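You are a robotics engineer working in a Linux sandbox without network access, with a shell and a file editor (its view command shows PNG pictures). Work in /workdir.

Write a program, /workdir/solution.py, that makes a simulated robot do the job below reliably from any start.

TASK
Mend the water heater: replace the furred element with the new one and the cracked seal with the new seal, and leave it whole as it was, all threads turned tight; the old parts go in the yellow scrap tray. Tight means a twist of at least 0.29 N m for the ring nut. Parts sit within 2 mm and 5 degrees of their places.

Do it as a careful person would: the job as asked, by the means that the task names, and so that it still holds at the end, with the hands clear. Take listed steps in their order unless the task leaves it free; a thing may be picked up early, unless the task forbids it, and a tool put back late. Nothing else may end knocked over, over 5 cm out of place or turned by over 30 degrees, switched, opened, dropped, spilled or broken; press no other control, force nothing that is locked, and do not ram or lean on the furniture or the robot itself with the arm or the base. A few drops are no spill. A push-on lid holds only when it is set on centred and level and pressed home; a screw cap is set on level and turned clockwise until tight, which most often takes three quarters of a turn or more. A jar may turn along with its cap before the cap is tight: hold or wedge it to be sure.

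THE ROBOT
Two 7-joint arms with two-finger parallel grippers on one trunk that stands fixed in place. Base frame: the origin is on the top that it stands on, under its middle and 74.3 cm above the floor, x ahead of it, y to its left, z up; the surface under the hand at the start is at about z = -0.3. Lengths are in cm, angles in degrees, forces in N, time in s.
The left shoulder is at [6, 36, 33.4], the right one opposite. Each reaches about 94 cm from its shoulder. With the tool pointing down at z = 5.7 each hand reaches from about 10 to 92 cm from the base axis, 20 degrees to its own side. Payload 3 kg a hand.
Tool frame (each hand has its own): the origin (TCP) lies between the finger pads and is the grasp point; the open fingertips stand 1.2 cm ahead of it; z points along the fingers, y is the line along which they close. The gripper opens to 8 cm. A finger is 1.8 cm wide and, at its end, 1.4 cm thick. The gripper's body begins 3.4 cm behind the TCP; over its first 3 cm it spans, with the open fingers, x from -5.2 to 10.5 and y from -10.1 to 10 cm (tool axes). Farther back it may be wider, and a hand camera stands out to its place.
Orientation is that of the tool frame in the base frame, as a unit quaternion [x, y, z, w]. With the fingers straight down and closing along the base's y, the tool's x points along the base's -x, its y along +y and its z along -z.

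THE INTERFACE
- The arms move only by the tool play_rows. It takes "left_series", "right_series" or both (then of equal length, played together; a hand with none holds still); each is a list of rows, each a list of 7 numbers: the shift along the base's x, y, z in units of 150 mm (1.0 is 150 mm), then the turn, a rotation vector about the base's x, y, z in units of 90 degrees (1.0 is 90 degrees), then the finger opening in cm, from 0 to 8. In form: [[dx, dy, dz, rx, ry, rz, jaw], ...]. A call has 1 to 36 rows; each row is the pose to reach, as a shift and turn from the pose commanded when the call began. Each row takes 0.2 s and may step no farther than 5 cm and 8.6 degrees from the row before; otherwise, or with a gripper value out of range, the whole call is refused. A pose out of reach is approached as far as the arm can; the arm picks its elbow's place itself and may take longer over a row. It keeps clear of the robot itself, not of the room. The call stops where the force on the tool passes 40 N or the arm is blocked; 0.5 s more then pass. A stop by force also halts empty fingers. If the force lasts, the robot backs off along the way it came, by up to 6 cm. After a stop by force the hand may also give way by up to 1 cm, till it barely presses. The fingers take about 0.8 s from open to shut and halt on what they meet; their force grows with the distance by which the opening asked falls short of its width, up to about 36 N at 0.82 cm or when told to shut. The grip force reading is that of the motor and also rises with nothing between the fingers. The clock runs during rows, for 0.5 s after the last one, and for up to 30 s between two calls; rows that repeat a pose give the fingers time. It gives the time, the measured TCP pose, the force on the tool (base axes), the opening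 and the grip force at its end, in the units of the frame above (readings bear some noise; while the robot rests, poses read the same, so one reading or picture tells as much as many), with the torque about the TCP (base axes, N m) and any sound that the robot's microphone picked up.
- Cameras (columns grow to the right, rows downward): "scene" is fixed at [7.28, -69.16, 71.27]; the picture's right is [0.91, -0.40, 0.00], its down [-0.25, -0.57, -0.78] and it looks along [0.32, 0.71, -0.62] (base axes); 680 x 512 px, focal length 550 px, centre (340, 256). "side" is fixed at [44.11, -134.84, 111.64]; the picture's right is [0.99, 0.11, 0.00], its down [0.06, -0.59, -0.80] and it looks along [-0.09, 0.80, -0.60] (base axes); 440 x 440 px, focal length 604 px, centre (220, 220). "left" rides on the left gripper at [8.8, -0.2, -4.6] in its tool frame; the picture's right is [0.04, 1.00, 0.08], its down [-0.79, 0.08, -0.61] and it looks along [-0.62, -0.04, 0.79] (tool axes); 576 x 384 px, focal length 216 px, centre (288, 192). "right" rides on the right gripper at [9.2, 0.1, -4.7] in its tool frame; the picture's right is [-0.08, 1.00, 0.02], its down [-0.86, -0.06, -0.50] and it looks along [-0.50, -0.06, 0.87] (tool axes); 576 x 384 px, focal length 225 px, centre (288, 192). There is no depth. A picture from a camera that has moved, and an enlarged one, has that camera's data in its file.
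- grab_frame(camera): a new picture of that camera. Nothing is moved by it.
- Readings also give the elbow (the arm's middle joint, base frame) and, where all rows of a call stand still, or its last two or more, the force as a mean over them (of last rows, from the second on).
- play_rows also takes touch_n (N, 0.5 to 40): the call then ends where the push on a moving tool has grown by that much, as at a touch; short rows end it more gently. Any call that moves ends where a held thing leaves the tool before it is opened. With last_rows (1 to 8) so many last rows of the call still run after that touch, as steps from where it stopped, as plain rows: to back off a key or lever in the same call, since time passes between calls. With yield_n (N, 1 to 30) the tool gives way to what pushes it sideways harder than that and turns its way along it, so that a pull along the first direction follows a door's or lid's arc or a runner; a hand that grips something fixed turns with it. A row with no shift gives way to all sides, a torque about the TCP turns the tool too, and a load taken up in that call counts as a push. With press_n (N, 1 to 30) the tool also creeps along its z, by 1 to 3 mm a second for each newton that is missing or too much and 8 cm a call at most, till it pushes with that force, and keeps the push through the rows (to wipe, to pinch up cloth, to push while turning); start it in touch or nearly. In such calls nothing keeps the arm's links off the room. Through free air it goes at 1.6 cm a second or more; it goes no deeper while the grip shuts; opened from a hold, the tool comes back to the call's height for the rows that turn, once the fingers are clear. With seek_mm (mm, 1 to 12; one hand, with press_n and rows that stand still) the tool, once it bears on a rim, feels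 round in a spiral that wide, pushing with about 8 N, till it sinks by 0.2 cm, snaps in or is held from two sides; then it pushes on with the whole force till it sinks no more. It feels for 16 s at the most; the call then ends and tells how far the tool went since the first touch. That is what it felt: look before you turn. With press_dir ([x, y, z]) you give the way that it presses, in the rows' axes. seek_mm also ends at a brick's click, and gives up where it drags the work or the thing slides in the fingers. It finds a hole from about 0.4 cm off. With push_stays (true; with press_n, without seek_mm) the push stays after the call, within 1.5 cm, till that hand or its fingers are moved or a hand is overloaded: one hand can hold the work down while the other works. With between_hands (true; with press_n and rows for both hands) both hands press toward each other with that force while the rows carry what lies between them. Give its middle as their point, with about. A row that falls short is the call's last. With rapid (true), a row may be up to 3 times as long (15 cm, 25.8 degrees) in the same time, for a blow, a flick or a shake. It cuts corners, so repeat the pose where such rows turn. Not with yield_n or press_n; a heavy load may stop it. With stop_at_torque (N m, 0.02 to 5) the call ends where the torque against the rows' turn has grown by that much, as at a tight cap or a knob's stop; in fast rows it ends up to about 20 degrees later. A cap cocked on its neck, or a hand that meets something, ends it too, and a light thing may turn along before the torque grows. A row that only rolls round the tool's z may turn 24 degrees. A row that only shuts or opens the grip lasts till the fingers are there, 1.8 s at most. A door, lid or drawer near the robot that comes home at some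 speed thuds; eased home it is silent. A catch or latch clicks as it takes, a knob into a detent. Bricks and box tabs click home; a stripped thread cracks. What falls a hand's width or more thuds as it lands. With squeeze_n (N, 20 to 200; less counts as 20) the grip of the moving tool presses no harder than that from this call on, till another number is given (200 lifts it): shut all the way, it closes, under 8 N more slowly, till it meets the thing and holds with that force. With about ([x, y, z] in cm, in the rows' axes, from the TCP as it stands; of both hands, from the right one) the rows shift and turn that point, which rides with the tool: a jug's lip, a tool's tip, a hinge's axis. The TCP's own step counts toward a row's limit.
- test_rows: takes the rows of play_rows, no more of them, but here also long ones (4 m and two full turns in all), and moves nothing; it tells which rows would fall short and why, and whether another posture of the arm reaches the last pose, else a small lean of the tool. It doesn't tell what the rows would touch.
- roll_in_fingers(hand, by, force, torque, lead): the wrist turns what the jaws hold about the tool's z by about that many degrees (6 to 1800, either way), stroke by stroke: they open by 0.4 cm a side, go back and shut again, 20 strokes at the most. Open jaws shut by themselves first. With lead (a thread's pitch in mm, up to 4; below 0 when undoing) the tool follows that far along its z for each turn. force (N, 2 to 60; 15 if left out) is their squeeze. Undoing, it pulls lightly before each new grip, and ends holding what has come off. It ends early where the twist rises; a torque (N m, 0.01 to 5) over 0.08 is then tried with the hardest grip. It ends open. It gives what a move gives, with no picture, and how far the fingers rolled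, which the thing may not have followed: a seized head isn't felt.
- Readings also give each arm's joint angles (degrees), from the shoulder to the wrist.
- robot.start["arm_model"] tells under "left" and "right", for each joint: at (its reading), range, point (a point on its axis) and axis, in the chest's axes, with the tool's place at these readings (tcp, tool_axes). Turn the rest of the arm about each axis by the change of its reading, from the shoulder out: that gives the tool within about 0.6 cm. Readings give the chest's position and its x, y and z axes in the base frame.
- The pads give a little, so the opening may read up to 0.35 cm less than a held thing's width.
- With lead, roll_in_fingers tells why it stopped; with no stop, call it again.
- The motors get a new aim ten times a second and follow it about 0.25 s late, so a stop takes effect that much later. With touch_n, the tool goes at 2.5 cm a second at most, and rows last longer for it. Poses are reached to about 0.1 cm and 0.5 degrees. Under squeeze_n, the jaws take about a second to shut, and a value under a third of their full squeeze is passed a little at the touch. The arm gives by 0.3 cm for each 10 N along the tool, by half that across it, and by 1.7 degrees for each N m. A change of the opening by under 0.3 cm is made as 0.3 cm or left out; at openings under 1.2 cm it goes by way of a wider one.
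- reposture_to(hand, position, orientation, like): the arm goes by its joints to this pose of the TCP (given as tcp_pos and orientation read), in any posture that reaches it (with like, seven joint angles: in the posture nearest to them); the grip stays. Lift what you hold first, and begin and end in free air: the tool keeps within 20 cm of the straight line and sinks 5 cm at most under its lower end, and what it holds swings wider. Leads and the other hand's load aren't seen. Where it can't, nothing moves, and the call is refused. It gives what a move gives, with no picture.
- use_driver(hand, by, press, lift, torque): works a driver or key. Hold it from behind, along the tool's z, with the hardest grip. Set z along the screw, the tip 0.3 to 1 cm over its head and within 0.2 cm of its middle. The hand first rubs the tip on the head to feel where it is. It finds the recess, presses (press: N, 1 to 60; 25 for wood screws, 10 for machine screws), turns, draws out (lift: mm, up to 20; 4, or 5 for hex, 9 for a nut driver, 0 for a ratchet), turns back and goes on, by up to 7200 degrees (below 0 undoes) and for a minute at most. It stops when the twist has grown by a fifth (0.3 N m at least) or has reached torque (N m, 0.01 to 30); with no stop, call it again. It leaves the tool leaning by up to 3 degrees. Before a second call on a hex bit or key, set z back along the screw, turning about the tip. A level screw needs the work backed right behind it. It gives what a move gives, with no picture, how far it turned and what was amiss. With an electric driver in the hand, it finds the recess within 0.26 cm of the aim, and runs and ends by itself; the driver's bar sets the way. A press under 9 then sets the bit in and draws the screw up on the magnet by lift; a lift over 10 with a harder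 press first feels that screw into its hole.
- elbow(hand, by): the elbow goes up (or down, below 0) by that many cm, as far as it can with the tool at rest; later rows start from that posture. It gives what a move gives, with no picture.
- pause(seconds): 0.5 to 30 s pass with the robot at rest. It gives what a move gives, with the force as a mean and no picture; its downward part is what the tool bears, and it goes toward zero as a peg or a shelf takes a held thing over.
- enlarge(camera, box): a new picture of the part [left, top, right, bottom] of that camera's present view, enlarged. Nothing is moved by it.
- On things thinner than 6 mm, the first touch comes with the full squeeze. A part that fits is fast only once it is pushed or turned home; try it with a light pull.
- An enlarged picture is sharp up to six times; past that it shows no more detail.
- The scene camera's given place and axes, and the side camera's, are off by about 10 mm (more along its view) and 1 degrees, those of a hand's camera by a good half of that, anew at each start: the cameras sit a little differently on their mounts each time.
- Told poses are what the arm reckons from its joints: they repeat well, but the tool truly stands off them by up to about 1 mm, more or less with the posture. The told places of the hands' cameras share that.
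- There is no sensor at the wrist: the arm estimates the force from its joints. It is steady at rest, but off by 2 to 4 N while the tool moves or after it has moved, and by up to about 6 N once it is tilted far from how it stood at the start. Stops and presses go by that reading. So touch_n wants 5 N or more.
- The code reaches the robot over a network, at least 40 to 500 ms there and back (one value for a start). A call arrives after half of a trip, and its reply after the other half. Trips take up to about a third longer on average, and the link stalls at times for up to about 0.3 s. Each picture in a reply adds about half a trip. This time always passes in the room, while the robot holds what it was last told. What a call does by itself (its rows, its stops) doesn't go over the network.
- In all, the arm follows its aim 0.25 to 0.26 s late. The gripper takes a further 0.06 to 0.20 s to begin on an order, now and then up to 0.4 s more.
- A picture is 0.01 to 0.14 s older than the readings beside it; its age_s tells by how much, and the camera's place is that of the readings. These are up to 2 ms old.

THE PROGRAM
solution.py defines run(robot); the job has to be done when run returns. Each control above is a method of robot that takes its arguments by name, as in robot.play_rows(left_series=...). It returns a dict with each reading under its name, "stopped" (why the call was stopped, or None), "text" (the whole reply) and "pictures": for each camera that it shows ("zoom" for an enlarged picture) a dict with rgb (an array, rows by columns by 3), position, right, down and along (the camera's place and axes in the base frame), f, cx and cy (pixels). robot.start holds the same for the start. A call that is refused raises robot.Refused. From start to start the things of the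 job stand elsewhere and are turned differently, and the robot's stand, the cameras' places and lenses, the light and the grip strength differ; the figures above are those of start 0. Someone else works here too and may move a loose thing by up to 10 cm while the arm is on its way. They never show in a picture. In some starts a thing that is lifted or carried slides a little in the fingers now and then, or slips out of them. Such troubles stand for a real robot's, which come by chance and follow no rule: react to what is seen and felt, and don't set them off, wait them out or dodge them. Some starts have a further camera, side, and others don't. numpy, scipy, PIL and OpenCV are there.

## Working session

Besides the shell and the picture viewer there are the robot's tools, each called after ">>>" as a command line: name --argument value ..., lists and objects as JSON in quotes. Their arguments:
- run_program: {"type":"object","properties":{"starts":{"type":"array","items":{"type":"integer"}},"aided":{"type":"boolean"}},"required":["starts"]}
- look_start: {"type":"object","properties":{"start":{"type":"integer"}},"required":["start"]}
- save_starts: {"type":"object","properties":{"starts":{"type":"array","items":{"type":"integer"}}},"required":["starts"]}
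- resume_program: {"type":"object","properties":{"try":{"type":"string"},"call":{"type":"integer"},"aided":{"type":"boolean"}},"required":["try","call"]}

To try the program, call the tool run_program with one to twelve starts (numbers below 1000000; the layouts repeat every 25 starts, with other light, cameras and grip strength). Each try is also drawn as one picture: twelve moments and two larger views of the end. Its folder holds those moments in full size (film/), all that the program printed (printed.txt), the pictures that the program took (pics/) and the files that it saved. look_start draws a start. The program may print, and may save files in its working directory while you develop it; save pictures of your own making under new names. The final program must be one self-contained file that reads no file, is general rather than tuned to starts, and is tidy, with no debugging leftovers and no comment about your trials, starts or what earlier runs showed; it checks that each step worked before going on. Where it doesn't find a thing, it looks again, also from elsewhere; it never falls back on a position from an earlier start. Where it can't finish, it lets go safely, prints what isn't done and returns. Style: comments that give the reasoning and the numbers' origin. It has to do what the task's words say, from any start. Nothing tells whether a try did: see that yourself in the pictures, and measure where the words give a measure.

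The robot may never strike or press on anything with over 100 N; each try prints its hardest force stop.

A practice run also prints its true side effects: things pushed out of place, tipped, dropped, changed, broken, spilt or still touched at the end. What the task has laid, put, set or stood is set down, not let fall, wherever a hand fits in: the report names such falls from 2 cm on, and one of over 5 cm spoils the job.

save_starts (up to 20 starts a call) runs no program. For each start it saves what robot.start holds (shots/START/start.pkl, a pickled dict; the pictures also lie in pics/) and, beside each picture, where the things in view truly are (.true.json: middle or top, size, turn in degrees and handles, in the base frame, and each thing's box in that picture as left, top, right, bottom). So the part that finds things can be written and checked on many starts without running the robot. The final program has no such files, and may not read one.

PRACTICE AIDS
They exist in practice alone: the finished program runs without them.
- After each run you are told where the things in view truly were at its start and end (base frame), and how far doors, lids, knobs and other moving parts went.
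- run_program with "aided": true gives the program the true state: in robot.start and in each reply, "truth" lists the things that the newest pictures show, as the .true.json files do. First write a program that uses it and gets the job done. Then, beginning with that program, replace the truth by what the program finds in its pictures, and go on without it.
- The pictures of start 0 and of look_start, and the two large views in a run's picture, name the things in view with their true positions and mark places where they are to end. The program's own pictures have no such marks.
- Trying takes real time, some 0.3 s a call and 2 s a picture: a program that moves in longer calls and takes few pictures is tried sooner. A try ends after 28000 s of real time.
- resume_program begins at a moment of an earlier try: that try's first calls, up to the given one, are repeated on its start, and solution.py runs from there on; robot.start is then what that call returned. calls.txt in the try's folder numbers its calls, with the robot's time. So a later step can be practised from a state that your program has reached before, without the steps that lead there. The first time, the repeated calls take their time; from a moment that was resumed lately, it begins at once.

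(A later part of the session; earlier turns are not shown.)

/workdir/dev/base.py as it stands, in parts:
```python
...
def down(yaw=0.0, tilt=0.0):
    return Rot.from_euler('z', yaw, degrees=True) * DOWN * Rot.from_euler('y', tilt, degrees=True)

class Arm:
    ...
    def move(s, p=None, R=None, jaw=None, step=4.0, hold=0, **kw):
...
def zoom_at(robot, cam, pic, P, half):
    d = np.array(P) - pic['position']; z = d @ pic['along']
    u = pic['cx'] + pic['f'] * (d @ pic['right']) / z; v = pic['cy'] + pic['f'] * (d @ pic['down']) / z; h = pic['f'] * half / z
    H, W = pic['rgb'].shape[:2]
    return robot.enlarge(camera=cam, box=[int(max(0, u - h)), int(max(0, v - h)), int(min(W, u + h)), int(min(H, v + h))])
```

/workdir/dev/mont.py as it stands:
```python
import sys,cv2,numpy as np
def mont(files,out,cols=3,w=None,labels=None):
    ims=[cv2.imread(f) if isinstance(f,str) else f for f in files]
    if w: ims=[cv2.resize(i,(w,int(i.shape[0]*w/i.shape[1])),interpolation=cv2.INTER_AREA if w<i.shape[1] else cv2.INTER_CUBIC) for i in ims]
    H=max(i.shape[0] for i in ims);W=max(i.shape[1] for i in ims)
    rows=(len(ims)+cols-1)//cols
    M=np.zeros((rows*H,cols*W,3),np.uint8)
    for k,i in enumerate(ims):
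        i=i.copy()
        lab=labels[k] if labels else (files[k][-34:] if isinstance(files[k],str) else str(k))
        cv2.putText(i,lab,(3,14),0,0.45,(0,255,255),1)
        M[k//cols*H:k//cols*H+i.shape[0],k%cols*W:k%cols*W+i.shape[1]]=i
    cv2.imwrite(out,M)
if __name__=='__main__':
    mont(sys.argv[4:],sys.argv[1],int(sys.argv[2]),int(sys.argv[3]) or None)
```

View /tmp/m.png

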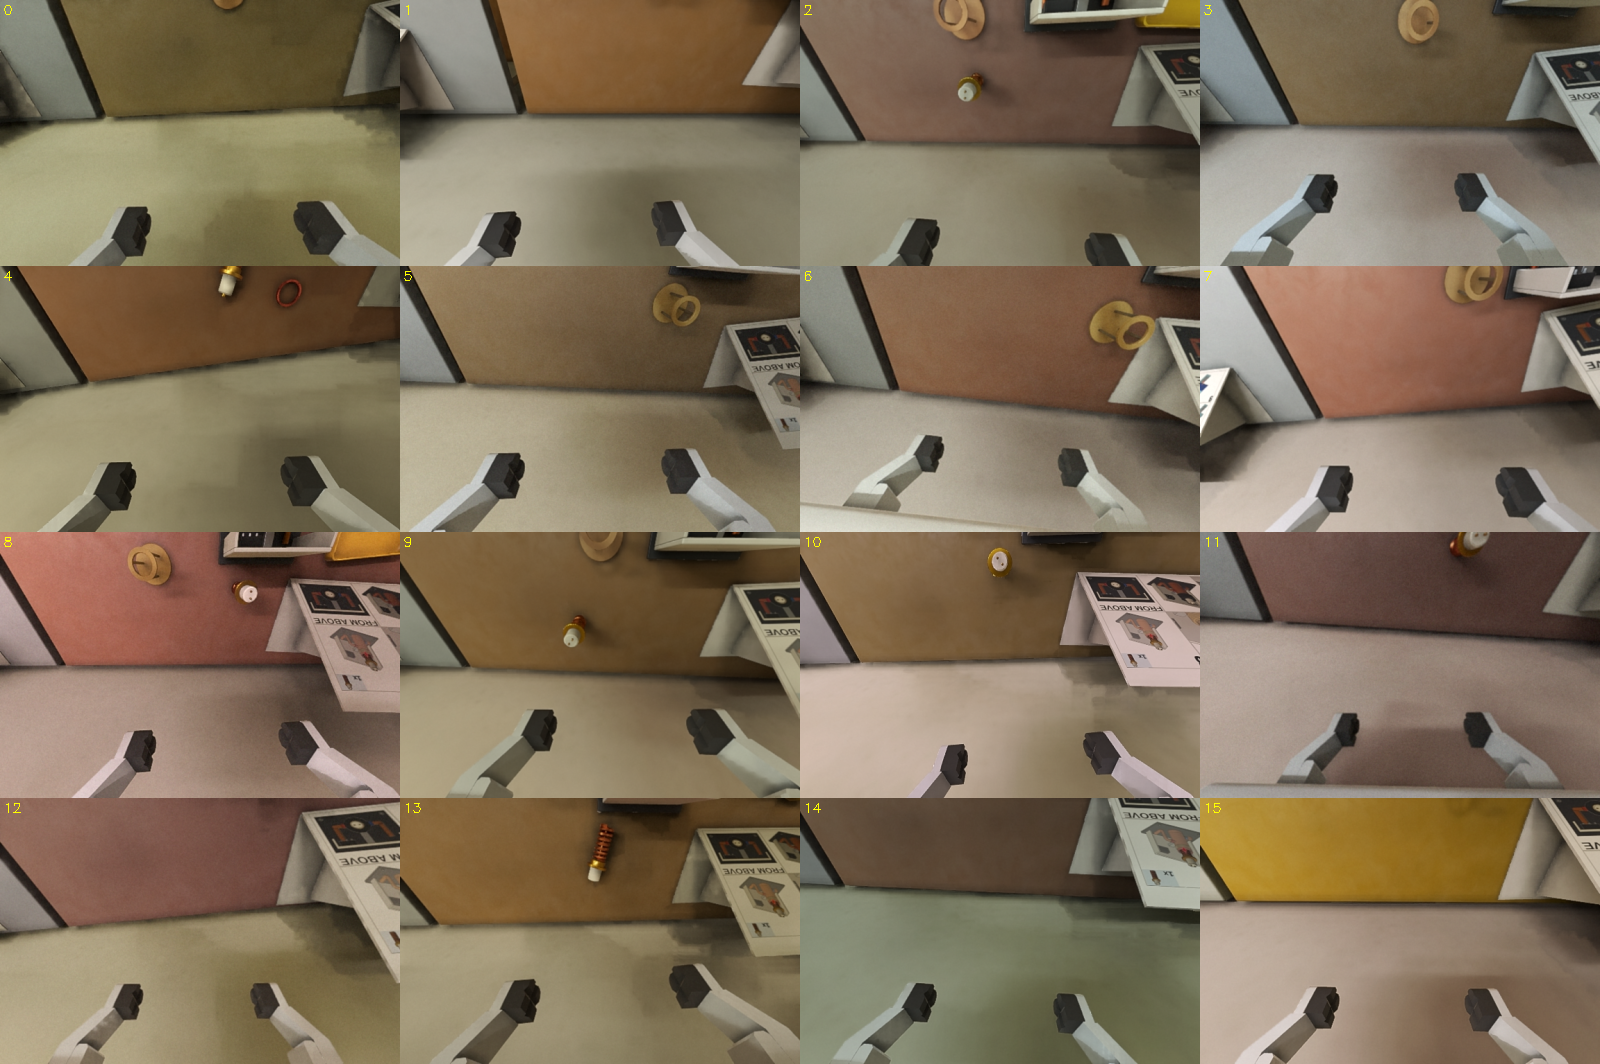

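```bash
cd /workdir && cat dev/base.py > solution.py; cat >> solution.py <<'E'
def run(robot):
    a = Arm(robot, 'right'); b = Arm(robot, 'left'); a.quiet = b.quiet = True
    T = {t['name']: t for t in robot.start['truth']}
    D = []
    mount = {}
    for h in (a, b):
        p = robot.start['pictures'][h.n]; al = h.R.inv().apply(p['along'])
        mount[h.n] = (h.R.inv().apply(p['position'] - h.p), np.degrees(np.arctan2(-al[0], al[2])))
    def keep(tag, h, r, key):
        T.update({t['name']: t for t in r['truth'] if 'centre' in t or t['name'] not in T})
        D.append(dict(tag=tag, hand=h.n, pic=r['pictures'][key], p=h.m.copy(), q=h.mR.as_quat(), joints=h.rep[h.n + '_joint angles']))
        return r['pictures'][key]
    def zoom(tag, h, P, half):
        base = robot.start['pictures'][h.n]; R0 = Rot.from_quat(robot.start[h.n + '_orientation']); Q = h.mR * R0.inv()
        pic = dict(base, position=h.m + h.mR.apply(mount[h.n][0]), right=Q.apply(base['right']), down=Q.apply(base['down']), along=Q.apply(base['along']))
        keep(tag, h, zoom_at(robot, h.n, pic, P, half), 'zoom')
    def park(h):
        h.move([h.p[0], h.p[1], max(h.p[2], 45)]); h.move([40, 36 * h.side, 68], down(0))
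    def heater(h):
        c = np.array(T['ring nut']['centre'])
        for yaw, tilt, dz, dx in ((0, 20, 22, 0), (0, 0, 9, 0), (-90 * h.side, 0, 9, 0), (-180 * h.side, 20, 10, 3), (-90 * h.side, 25, 12, 0), (40 * h.side, -15, 9, 0)):
            R = down(yaw, tilt)
            h.move(c + R.apply([-dx, 0, -dz]), R, hold=1)
            zoom('heater', h, c - [0, 0, 4], 12)
            zoom('nut', h, c + [0, 0, 1], 5)
    park(b)
    a.move([a.p[0], a.p[1], 45])
    for cam in ([50, -12, 55], [26, -16, 55], [26, 12, 55]):
        R = down(0, mount['right'][1] - (0 if cam[0] > 40 else 10))
        a.move(cam - R.apply(mount['right'][0]), R, hold=1)
        keep('survey', a, robot.grab_frame(camera='right'), 'right')
        if cam[1] == -16:
            for n, half in (('new seal', 5), ('new element', 9), ('element stand', 8)):
                try: zoom(n, a, T[n]['centre'], half)
                except Exception as e: print(n, e)
    heater(a); park(a); b.move([38, 10, 45]); heater(b)
    pickle.dump(dict(D=D, T=T), open('data.pkl', 'wb'))
E
```

```text
(no output)
```

>>> run_program --starts '[0,9]' --aided true

```text
start 0: the program ran to its end; ended at 58 s after 51 calls; force stops 0; side effects: none; picture: runs/020_start0/film.png
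truly, at the start (base frame, cm): new seal middle [21.3, -27.7, 0.1], turned -154.0 degrees; new element middle [24.3, -16.7, 5.7], turned 133.0 degrees; ring nut middle [34.1, 2.6, 11.6], turned -91.0 degrees; furred element middle [34.1, 2.6, 10.1], turned -91.0 degrees; yellow scrap tray top [28.9, 22.1, 0.1], turned -80.0 degrees; leaflet middle [57.1, 29.4, 13.2], turned -84.0 degrees; element stand middle [44.1, -21.7, 4.2], turned -4.0 degrees
truly, at the end (base frame, cm): new seal middle [21.3, -27.7, 0.1], turned -154.0 degrees; new element middle [24.3, -16.7, 5.7], turned 133.0 degrees; ring nut middle [34.1, 2.6, 11.6], turned -91.0 degrees; furred element middle [34.1, 2.6, 10.1], turned -91.0 degrees; yellow scrap tray top [28.9, 22.1, 0.1], turned -80.0 degrees; yellow scrap tray middle [28.9, 22.1, 1.1], turned -80.0 degrees; element stand middle [44.1, -21.7, 4.2], turned -4.0 degrees; leaflet middle [57.1, 29.4, 13.2], turned -84.0 degrees

start 9: the program ran to its end; ended at 73 s after 50 calls; force stops 0; side effects: none; picture: runs/020_start9/film.png
truly, at the start (base frame, cm): new seal middle [54.7, -8.6, 0.2], turned 173.0 degrees; new element middle [48.5, -21.2, 2.0], turned -121.0 degrees; ring nut middle [31.3, -7.5, 12.2], turned -84.0 degrees; furred element middle [31.3, -7.5, 10.7], turned -84.0 degrees; yellow scrap tray top [15.7, 17.4, 0.1], turned -86.0 degrees; leaflet middle [49.8, 29.8, 12.9], turned -93.0 degrees
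truly, at the end (base frame, cm): new seal middle [54.7, -8.6, 0.2], turned 173.0 degrees; new element middle [48.5, -21.2, 2.0], turned -121.0 degrees; ring nut middle [31.3, -7.5, 12.2], turned -84.0 degrees; furred element middle [31.3, -7.5, 10.7], turned -84.0 degrees; yellow scrap tray top [15.7, 17.4, 0.1], turned -86.0 degrees; element stand middle [31.3, -25.8, 4.4], turned -83.0 degrees; yellow scrap tray middle [15.7, 17.4, 1.2], turned -86.0 degrees
r [ 54.98 -11.91  46.02] -> [ 54.62 -15.6   46.09] F [0.9, 1.3, 1.4] Tz 0.06 gap 7.99 0.0 stopped in row 7 (right hand): the arm was blocked (hand on something  q [ 12  13   8  81   8 113  22] []
element stand 'element stand'
```

```bash
cd /workdir; ls runs/020_start9 runs/020_start9/film; cat > /tmp/a.py <<'E'
import pickle,glob,numpy as np,cv2,sys
sys.path.insert(0,'dev')
from mont import mont
d=pickle.load(open('runs/020_start9/data.pkl','rb'))
ims=[x['pic']['rgb'][:,:,::-1].copy() for x in d['D']]
for x in d['D'][::2]: print(x['tag'],x['hand'],x['joints'])
f=sorted(glob.glob('runs/020_start9/film/*'))
mont([cv2.resize(cv2.imread(f[2]),(576,384))]+ims[:5]+ims[5:13]+ims[13:17:2],'/tmp/m.png',4,480)
E
python3 /tmp/a.py
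```

```text
runs/020_start9:
calls.txt
data.pkl
film
film.png
pics
printed.txt
solution.py

runs/020_start9/film:
00_0s.png
01_8s.png
02_14s.png
03_20s.png
04_29s.png
05_38s.png
06_44s.png
07_49s.png
08_56s.png
09_61s.png
10_72s.png
11_73s.png
survey right [11.6, 13.0, 8.4, 80.7, 7.9, 112.8, 22.1]
new seal right [14.9, -28.2, 11.4, 123.8, 15.1, 105.3, 25.2]
survey right [25.3, 7.4, 30.9, 89.7, 15.7, 97.2, 56.6]
nut right [15.0, -10.2, 19.9, 127.9, 14.9, 78.9, 29.1]
nut right [20.5, -20.1, 29.8, 157.4, 15.4, 41.0, 37.2]
nut right [34.6, -18.1, 14.8, 157.5, 7.0, 40.4, -46.9]
nut right [46.5, -28.5, 15.8, 170.7, -21.2, 28.5, -100.8]
nut right [28.8, -1.7, 29.4, 134.2, -13.0, 69.5, -24.9]
nut right [7.2, -25.3, 52.9, 156.9, 7.5, 40.9, 91.4]
nut left [13.6, 9.1, 36.2, 108.4, 10.1, 77.4, 46.9]
nut left [20.2, 2.9, 39.6, 135.3, -2.8, 42.5, 61.7]
nut left [17.6, 3.3, 42.2, 135.1, -3.3, 42.7, -28.0]
nut left [23.0, -4.0, 46.8, 144.8, -29.0, 34.3, -86.6]
nut left [30.3, 24.8, 40.3, 104.5, -23.8, 82.3, -10.0]
nut left [140.0, 18.6, -74.8, 132.0, 4.5, 46.9, 102.3]
```

View /tmp/m.png

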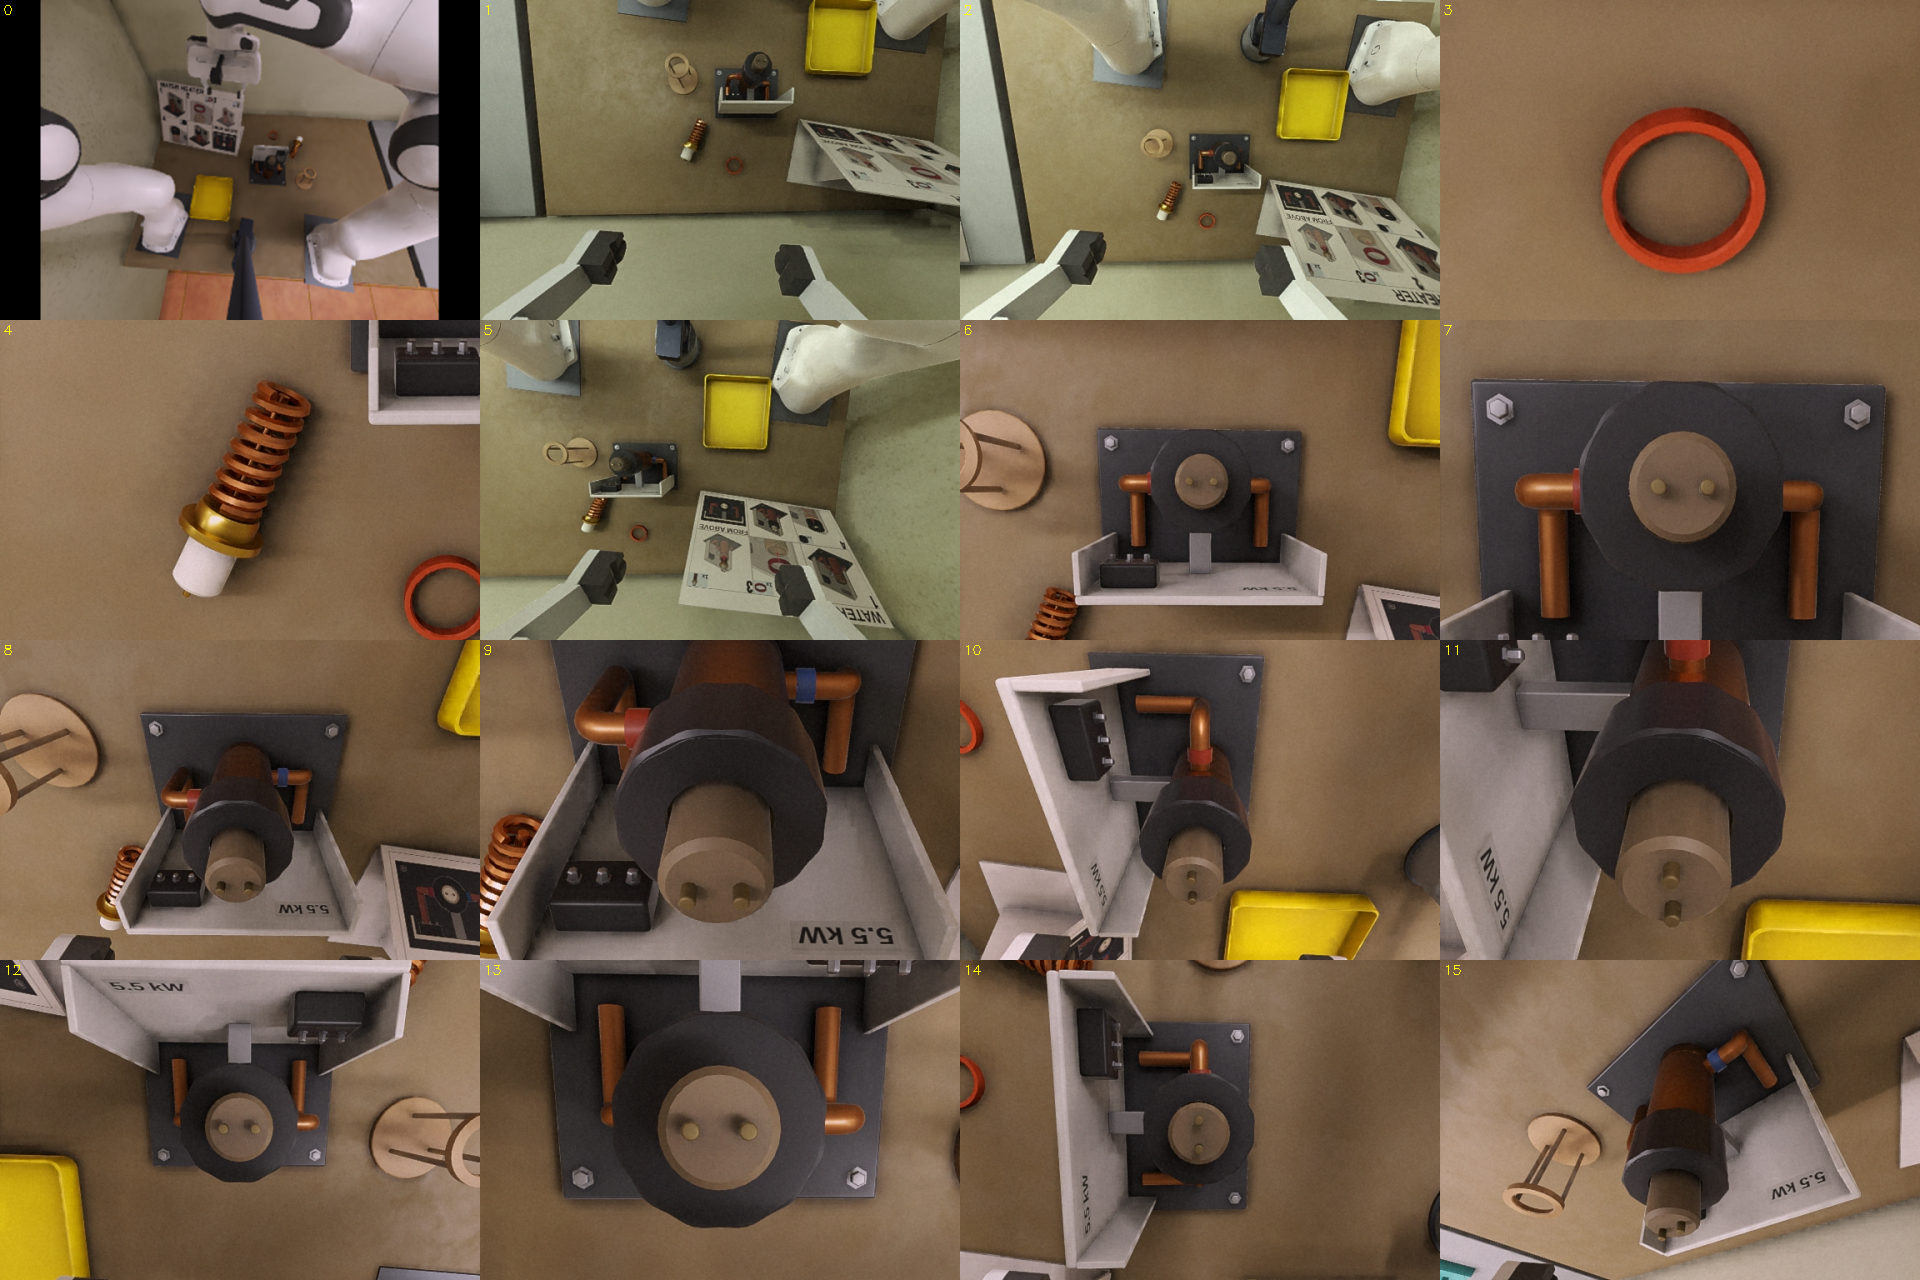

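```bash
cd /workdir && python3 - <<'E'
s=open('solution.py').read()
s=s.replace("""    for cam in ([50, -12, 55], [26, -16, 55], [26, 12, 55]):
        R = down(0, mount['right'][1] - (0 if cam[0] > 40 else 10))""","""    for cam in ([26, 12, 55], [26, -16, 55], [54, -6, 52]):
        R = down(180 if cam[0] > 40 else 0, mount['right'][1] - (20 if cam[0] > 40 else 10))""")
s=s.replace("        if cam[1] == -16:","        if cam[1] < 0:")
s=s.replace("            zoom('nut', h, c + [0, 0, 1], 5)","            if h.n == 'right' and tilt == 0: zoom('nut', h, c + [0, 0, 1], 5)")
s=s.replace("(-180 * h.side, 20, 10, 3)","(-170 * h.side, 10, 12, 3)").replace("(40 * h.side, -15, 9, 0)","(30 * h.side, -10, 9, 0)")
open('solution.py','w').write(s)
E
cp solution.py dev/collect.py
```

```text
(no output)
```

>>> run_program --starts '[101,102,103,104,105,106,107,108,110,111,112,113]' --aided true

```text
start 101: the program ran to its end; ended at 64 s after 44 calls; force stops 0; side effects: none; picture: runs/021_start101/film.png
truly, at the start (base frame, cm): new seal middle [13.5, -6.8, 0.4], turned 48.0 degrees; new element middle [20.0, -21.5, 6.2], turned 8.0 degrees; ring nut middle [36.1, 6.6, 12.5], turned -93.0 degrees; furred element middle [36.1, 6.6, 10.9], turned -93.0 degrees; yellow scrap tray top [27.0, 28.3, 0.3], turned -78.0 degrees; leaflet middle [57.2, 28.9, 13.2], turned -96.0 degrees; yellow scrap tray middle [27.0, 28.3, 1.5], turned -78.0 degrees; element stand middle [39.5, -20.6, 4.7], turned -76.0 degrees
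truly, at the end (base frame, cm): new seal middle [13.5, -6.8, 0.4], turned 48.0 degrees; new element middle [20.0, -21.5, 6.2], turned 8.0 degrees; ring nut middle [36.1, 6.6, 12.5], turned -93.0 degrees; furred element middle [36.1, 6.6, 10.9], turned -93.0 degrees; yellow scrap tray top [27.0, 28.3, 0.3], turned -78.0 degrees; yellow scrap tray middle [27.0, 28.3, 1.5], turned -78.0 degrees; element stand middle [39.5, -20.6, 4.7], turned -76.0 degrees; leaflet middle [57.2, 28.9, 13.2], turned -96.0 degrees

start 102: the program ran to its end; ended at 69 s after 42 calls; force stops 0; side effects: none; picture: runs/021_start102/film.png
truly, at the start (base frame, cm): new seal middle [26.9, -3.0, -0.1], turned -38.0 degrees; new element middle [17.7, 1.5, 5.5], turned -35.0 degrees; ring nut middle [33.7, 8.7, 11.5], turned -89.0 degrees; furred element middle [33.7, 8.7, 10.0], turned -89.0 degrees; yellow scrap tray top [25.8, 29.3, -0.2], turned -85.0 degrees; leaflet middle [55.5, 34.5, 12.3], turned -89.0 degrees
truly, at the end (base frame, cm): new seal middle [26.9, -3.0, -0.1], turned -38.0 degrees; new element middle [17.7, 1.5, 5.5], turned -35.0 degrees; ring nut middle [33.7, 8.7, 11.5], turned -89.0 degrees; furred element middle [33.7, 8.7, 10.0], turned -89.0 degrees; yellow scrap tray top [25.8, 29.3, -0.2], turned -85.0 degrees; yellow scrap tray middle [25.8, 29.3, 1.0], turned -85.0 degrees; element stand middle [35.1, -18.3, 4.0], turned -52.0 degrees; leaflet middle [55.5, 34.5, 12.3], turned -89.0 degrees
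element stand 'element stand'
element stand 'element stand'

start 103: the program ran to its end; ended at 64 s after 44 calls; force stops 0; side effects: none; picture: runs/021_start103/film.png
truly, at the start (base frame, cm): new seal middle [21.0, -6.0, -0.3], turned 63.0 degrees; new element middle [24.9, -36.5, 5.0], turned -159.0 degrees; ring nut middle [32.3, -10.9, 10.6], turned -94.0 degrees; furred element middle [32.3, -10.9, 9.2], turned -94.0 degrees; yellow scrap tray top [22.6, 15.8, -0.4], turned -69.0 degrees; leaflet middle [59.4, 20.7, 12.6], turned -91.0 degrees; element stand middle [35.0, -27.1, 3.5], turned -41.0 degrees
truly, at the end (base frame, cm): new seal middle [21.0, -6.0, -0.3], turned 63.0 degrees; new element middle [24.9, -36.5, 5.0], turned -159.0 degrees; ring nut middle [32.3, -10.9, 10.6], turned -94.0 degrees; furred element middle [32.3, -10.9, 9.2], turned -94.0 degrees; yellow scrap tray top [22.6, 15.8, -0.4], turned -69.0 degrees; element stand middle [35.0, -27.1, 3.5], turned -41.0 degrees; yellow scrap tray middle [22.6, 15.8, 0.7], turned -69.0 degrees; leaflet middle [59.4, 20.7, 12.6], turned -91.0 degrees

start 104: the program ran to its end; ended at 59 s after 42 calls; force stops 0; side effects: none; picture: runs/021_start104/film.png
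truly, at the start (base frame, cm): new seal middle [20.8, 4.9, 0.2], turned -166.0 degrees; new element middle [32.0, -28.8, 6.0], turned -151.0 degrees; ring nut middle [33.2, 2.8, 12.2], turned -95.0 degrees; furred element middle [33.2, 2.8, 10.6], turned -95.0 degrees; yellow scrap tray top [35.7, 22.7, 0.1], turned -96.0 degrees; leaflet middle [63.7, 34.0, 14.1], turned -95.0 degrees; yellow scrap tray middle [35.7, 22.7, 1.2], turned -96.0 degrees
truly, at the end (base frame, cm): new seal middle [20.8, 4.9, 0.2], turned -166.0 degrees; new element middle [32.0, -28.8, 6.0], turned -151.0 degrees; ring nut middle [33.2, 2.8, 12.2], turned -95.0 degrees; furred element middle [33.2, 2.8, 10.6], turned -95.0 degrees; yellow scrap tray top [35.7, 22.7, 0.1], turned -96.0 degrees; element stand middle [34.6, -12.2, 4.4], turned -111.0 degrees; yellow scrap tray middle [35.7, 22.7, 1.2], turned -96.0 degrees
element stand 'element stand'
element stand 'element stand'

start 105: the program ran to its end; ended at 60 s after 44 calls; force stops 0; side effects: none; picture: runs/021_start105/film.png
truly, at the start (base frame, cm): new seal middle [28.6, -18.8, 0.1], turned 101.0 degrees; new element middle [25.9, -32.5, 5.9], turned 44.0 degrees; ring nut middle [36.1, -3.3, 12.1], turned -96.0 degrees; furred element middle [36.1, -3.3, 10.6], turned -96.0 degrees; yellow scrap tray top [42.2, 15.5, 0.0], turned -98.0 degrees; leaflet middle [65.4, 22.4, 13.7], turned -100.0 degrees; element stand middle [49.3, -22.9, 4.4], turned -99.0 degrees; yellow scrap tray middle [42.2, 15.5, 1.1], turned -98.0 degrees
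truly, at the end (base frame, cm): new seal middle [28.6, -18.8, 0.1], turned 101.0 degrees; new element middle [25.9, -32.5, 5.9], turned 44.0 degrees; ring nut middle [36.1, -3.3, 12.1], turned -96.0 degrees; furred element middle [36.1, -3.3, 10.6], turned -96.0 degrees; yellow scrap tray top [42.2, 15.5, 0.0], turned -98.0 degrees; yellow scrap tray middle [42.2, 15.5, 1.1], turned -98.0 degrees; element stand middle [49.3, -22.9, 4.4], turned -99.0 degrees; leaflet middle [65.4, 22.4, 13.7], turned -100.0 degrees

start 106: the program ran to its end; ended at 70 s after 44 calls; force stops 0; side effects: none; picture: runs/021_start106/film.png
truly, at the start (base frame, cm): new seal middle [21.3, -8.4, -0.2], turned 33.0 degrees; new element middle [19.6, -19.1, 5.3], turned -44.0 degrees; ring nut middle [35.1, -3.1, 11.0], turned -84.0 degrees; furred element middle [35.1, -3.1, 9.6], turned -84.0 degrees; yellow scrap tray top [17.5, 16.4, -0.2], turned -75.0 degrees; leaflet middle [56.7, 19.1, 12.6], turned -91.0 degrees; element stand middle [49.2, -13.2, 3.8], turned -128.0 degrees
truly, at the end (base frame, cm): new seal middle [21.3, -8.4, -0.2], turned 33.0 degrees; new element middle [19.6, -19.1, 5.3], turned -44.0 degrees; ring nut middle [35.1, -3.1, 11.0], turned -84.0 degrees; furred element middle [35.1, -3.1, 9.6], turned -84.0 degrees; yellow scrap tray top [17.5, 16.4, -0.2], turned -75.0 degrees; element stand middle [49.2, -13.2, 3.8], turned -128.0 degrees; yellow scrap tray middle [17.5, 16.4, 1.0], turned -75.0 degrees; leaflet middle [56.7, 19.1, 12.6], turned -91.0 degrees

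start 107: the program ran to its end; ended at 70 s after 44 calls; force stops 0; side effects: none; picture: runs/021_start107/film.png
truly, at the start (base frame, cm): new seal middle [24.4, -16.9, -0.3], turned -119.0 degrees; new element middle [44.0, -16.5, 5.4], turned 46.0 degrees; ring nut middle [29.3, -3.9, 11.5], turned -95.0 degrees; furred element middle [29.3, -3.9, 9.9], turned -95.0 degrees; yellow scrap tray top [29.2, 22.1, -0.4], turned -94.0 degrees; leaflet middle [51.7, 21.5, 11.5], turned -90.0 degrees; element stand middle [37.1, -27.1, 3.8], turned -45.0 degrees; yellow scrap tray middle [29.2, 22.1, 0.7], turned -94.0 degrees
truly, at the end (base frame, cm): new seal middle [24.4, -16.9, -0.3], turned -119.0 degrees; new element middle [44.0, -16.5, 5.4], turned 46.0 degrees; ring nut middle [29.3, -3.9, 11.5], turned -95.0 degrees; furred element middle [29.3, -3.9, 9.9], turned -95.0 degrees; yellow scrap tray top [29.2, 22.1, -0.4], turned -94.0 degrees; element stand middle [37.1, -27.1, 3.8], turned -45.0 degrees; yellow scrap tray middle [29.2, 22.1, 0.7], turned -94.0 degrees; leaflet middle [51.7, 21.5, 11.5], turned -90.0 degrees

start 108: the program ran to its end; ended at 65 s after 44 calls; force stops 0; side effects: none; picture: runs/021_start108/film.png
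truly, at the start (base frame, cm): new seal middle [29.1, -18.0, 0.5], turned 108.0 degrees; new element middle [18.9, -4.5, 5.9], turned 65.0 degrees; ring nut middle [32.2, 0.2, 11.8], turned -83.0 degrees; furred element middle [32.2, 0.2, 10.3], turned -83.0 degrees; yellow scrap tray top [24.2, 17.2, 0.4], turned -77.0 degrees; leaflet middle [52.0, 35.8, 12.8], turned -91.0 degrees; element stand middle [49.4, -16.6, 4.5], turned -75.0 degrees; yellow scrap tray middle [24.2, 17.2, 1.5], turned -77.0 degrees
truly, at the end (base frame, cm): new seal middle [29.1, -18.0, 0.5], turned 108.0 degrees; new element middle [18.9, -4.5, 5.9], turned 65.0 degrees; ring nut middle [32.2, 0.2, 11.8], turned -83.0 degrees; furred element middle [32.2, 0.2, 10.3], turned -83.0 degrees; yellow scrap tray top [24.2, 17.2, 0.4], turned -77.0 degrees; yellow scrap tray middle [24.2, 17.2, 1.5], turned -77.0 degrees; element stand middle [49.4, -16.6, 4.5], turned -75.0 degrees; leaflet middle [52.0, 35.8, 12.8], turned -91.0 degrees

start 110: the program ran to its end; ended at 81 s after 44 calls; force stops 0; side effects: none; picture: runs/021_start110/film.png
truly, at the start (base frame, cm): new seal middle [28.4, -7.9, -0.1], turned -59.0 degrees; new element middle [52.1, -12.6, 5.6], turned 171.0 degrees; ring nut middle [32.5, 6.6, 11.7], turned -87.0 degrees; furred element middle [32.5, 6.6, 10.1], turned -87.0 degrees; yellow scrap tray top [30.5, 28.7, -0.2], turned -90.0 degrees; leaflet middle [52.2, 44.5, 12.8], turned -86.0 degrees; yellow scrap tray middle [30.5, 28.7, 1.0], turned -90.0 degrees; element stand middle [39.3, -14.4, 4.1], turned -140.0 degrees
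truly, at the end (base frame, cm): new seal middle [28.4, -7.9, -0.1], turned -59.0 degrees; new element middle [52.1, -12.6, 5.6], turned 171.0 degrees; ring nut middle [32.5, 6.6, 11.7], turned -87.0 degrees; furred element middle [32.5, 6.6, 10.1], turned -87.0 degrees; yellow scrap tray top [30.5, 28.7, -0.2], turned -90.0 degrees; element stand middle [39.3, -14.4, 4.1], turned -140.0 degrees; yellow scrap tray middle [30.5, 28.7, 1.0], turned -90.0 degrees

start 111: the program ran to its end; ended at 66 s after 44 calls; force stops 0; side effects: none; picture: runs/021_start111/film.png
truly, at the start (base frame, cm): new seal middle [26.2, -10.4, -0.5], turned -141.0 degrees; new element middle [29.2, -28.7, 4.8], turned 52.0 degrees; ring nut middle [36.6, -5.4, 10.5], turned -94.0 degrees; furred element middle [36.6, -5.4, 9.0], turned -94.0 degrees; yellow scrap tray top [31.1, 18.0, -0.5], turned -97.0 degrees; leaflet middle [61.7, 23.6, 12.0], turned -84.0 degrees; element stand middle [49.8, -12.4, 3.4], turned -137.0 degrees
truly, at the end (base frame, cm): new seal middle [26.2, -10.4, -0.5], turned -141.0 degrees; new element middle [29.2, -28.7, 4.8], turned 52.0 degrees; ring nut middle [36.6, -5.4, 10.5], turned -94.0 degrees; furred element middle [36.6, -5.4, 9.0], turned -94.0 degrees; yellow scrap tray top [31.1, 18.0, -0.5], turned -97.0 degrees; element stand middle [49.8, -12.4, 3.4], turned -137.0 degrees; yellow scrap tray middle [31.1, 18.0, 0.7], turned -97.0 degrees; leaflet middle [61.7, 23.6, 12.0], turned -84.0 degrees

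start 112: the program ran to its end; ended at 66 s after 44 calls; force stops 0; side effects: none; picture: runs/021_start112/film.png
truly, at the start (base frame, cm): new seal middle [32.3, -26.8, 0.2], turned 15.0 degrees; new element middle [25.8, -14.3, 5.4], turned -24.0 degrees; ring nut middle [33.6, -1.5, 11.0], turned -91.0 degrees; furred element middle [33.6, -1.5, 9.6], turned -91.0 degrees; yellow scrap tray top [34.5, 16.4, 0.2], turned -85.0 degrees; leaflet middle [57.4, 18.6, 13.9], turned -91.0 degrees; element stand middle [48.4, -12.1, 4.0], turned -144.0 degrees; yellow scrap tray middle [34.5, 16.4, 1.4], turned -85.0 degrees
truly, at the end (base frame, cm): new seal middle [32.3, -26.8, 0.2], turned 15.0 degrees; new element middle [25.8, -14.3, 5.4], turned -24.0 degrees; ring nut middle [33.6, -1.5, 11.0], turned -91.0 degrees; furred element middle [33.6, -1.5, 9.6], turned -91.0 degrees; yellow scrap tray top [34.5, 16.4, 0.2], turned -85.0 degrees; element stand middle [48.4, -12.1, 4.0], turned -144.0 degrees; yellow scrap tray middle [34.5, 16.4, 1.4], turned -85.0 degrees; leaflet middle [57.4, 18.6, 13.9], turned -91.0 degrees

start 113: the program ran to its end; ended at 71 s after 44 calls; force stops 0; side effects: none; picture: runs/021_start113/film.png
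truly, at the start (base frame, cm): new seal middle [19.1, -13.6, 0.2], turned 47.0 degrees; new element middle [17.9, -28.8, 5.9], turned -162.0 degrees; ring nut middle [33.4, -4.8, 12.0], turned -85.0 degrees; furred element middle [33.4, -4.8, 10.4], turned -85.0 degrees; yellow scrap tray top [21.8, 18.1, 0.1], turned -94.0 degrees; leaflet middle [52.2, 19.8, 14.0], turned -81.0 degrees; element stand middle [39.1, -21.1, 4.4], turned -3.0 degrees
truly, at the end (base frame, cm): new seal middle [19.1, -13.6, 0.2], turned 47.0 degrees; new element middle [17.9, -28.8, 5.9], turned -162.0 degrees; ring nut middle [33.4, -4.8, 12.0], turned -85.0 degrees; furred element middle [33.4, -4.8, 10.4], turned -85.0 degrees; yellow scrap tray top [21.8, 18.1, 0.1], turned -94.0 degrees; element stand middle [39.1, -21.1, 4.4], turned -3.0 degrees; yellow scrap tray middle [21.8, 18.1, 1.3], turned -94.0 degrees; leaflet middle [52.2, 19.8, 14.0], turned -81.0 degrees
```

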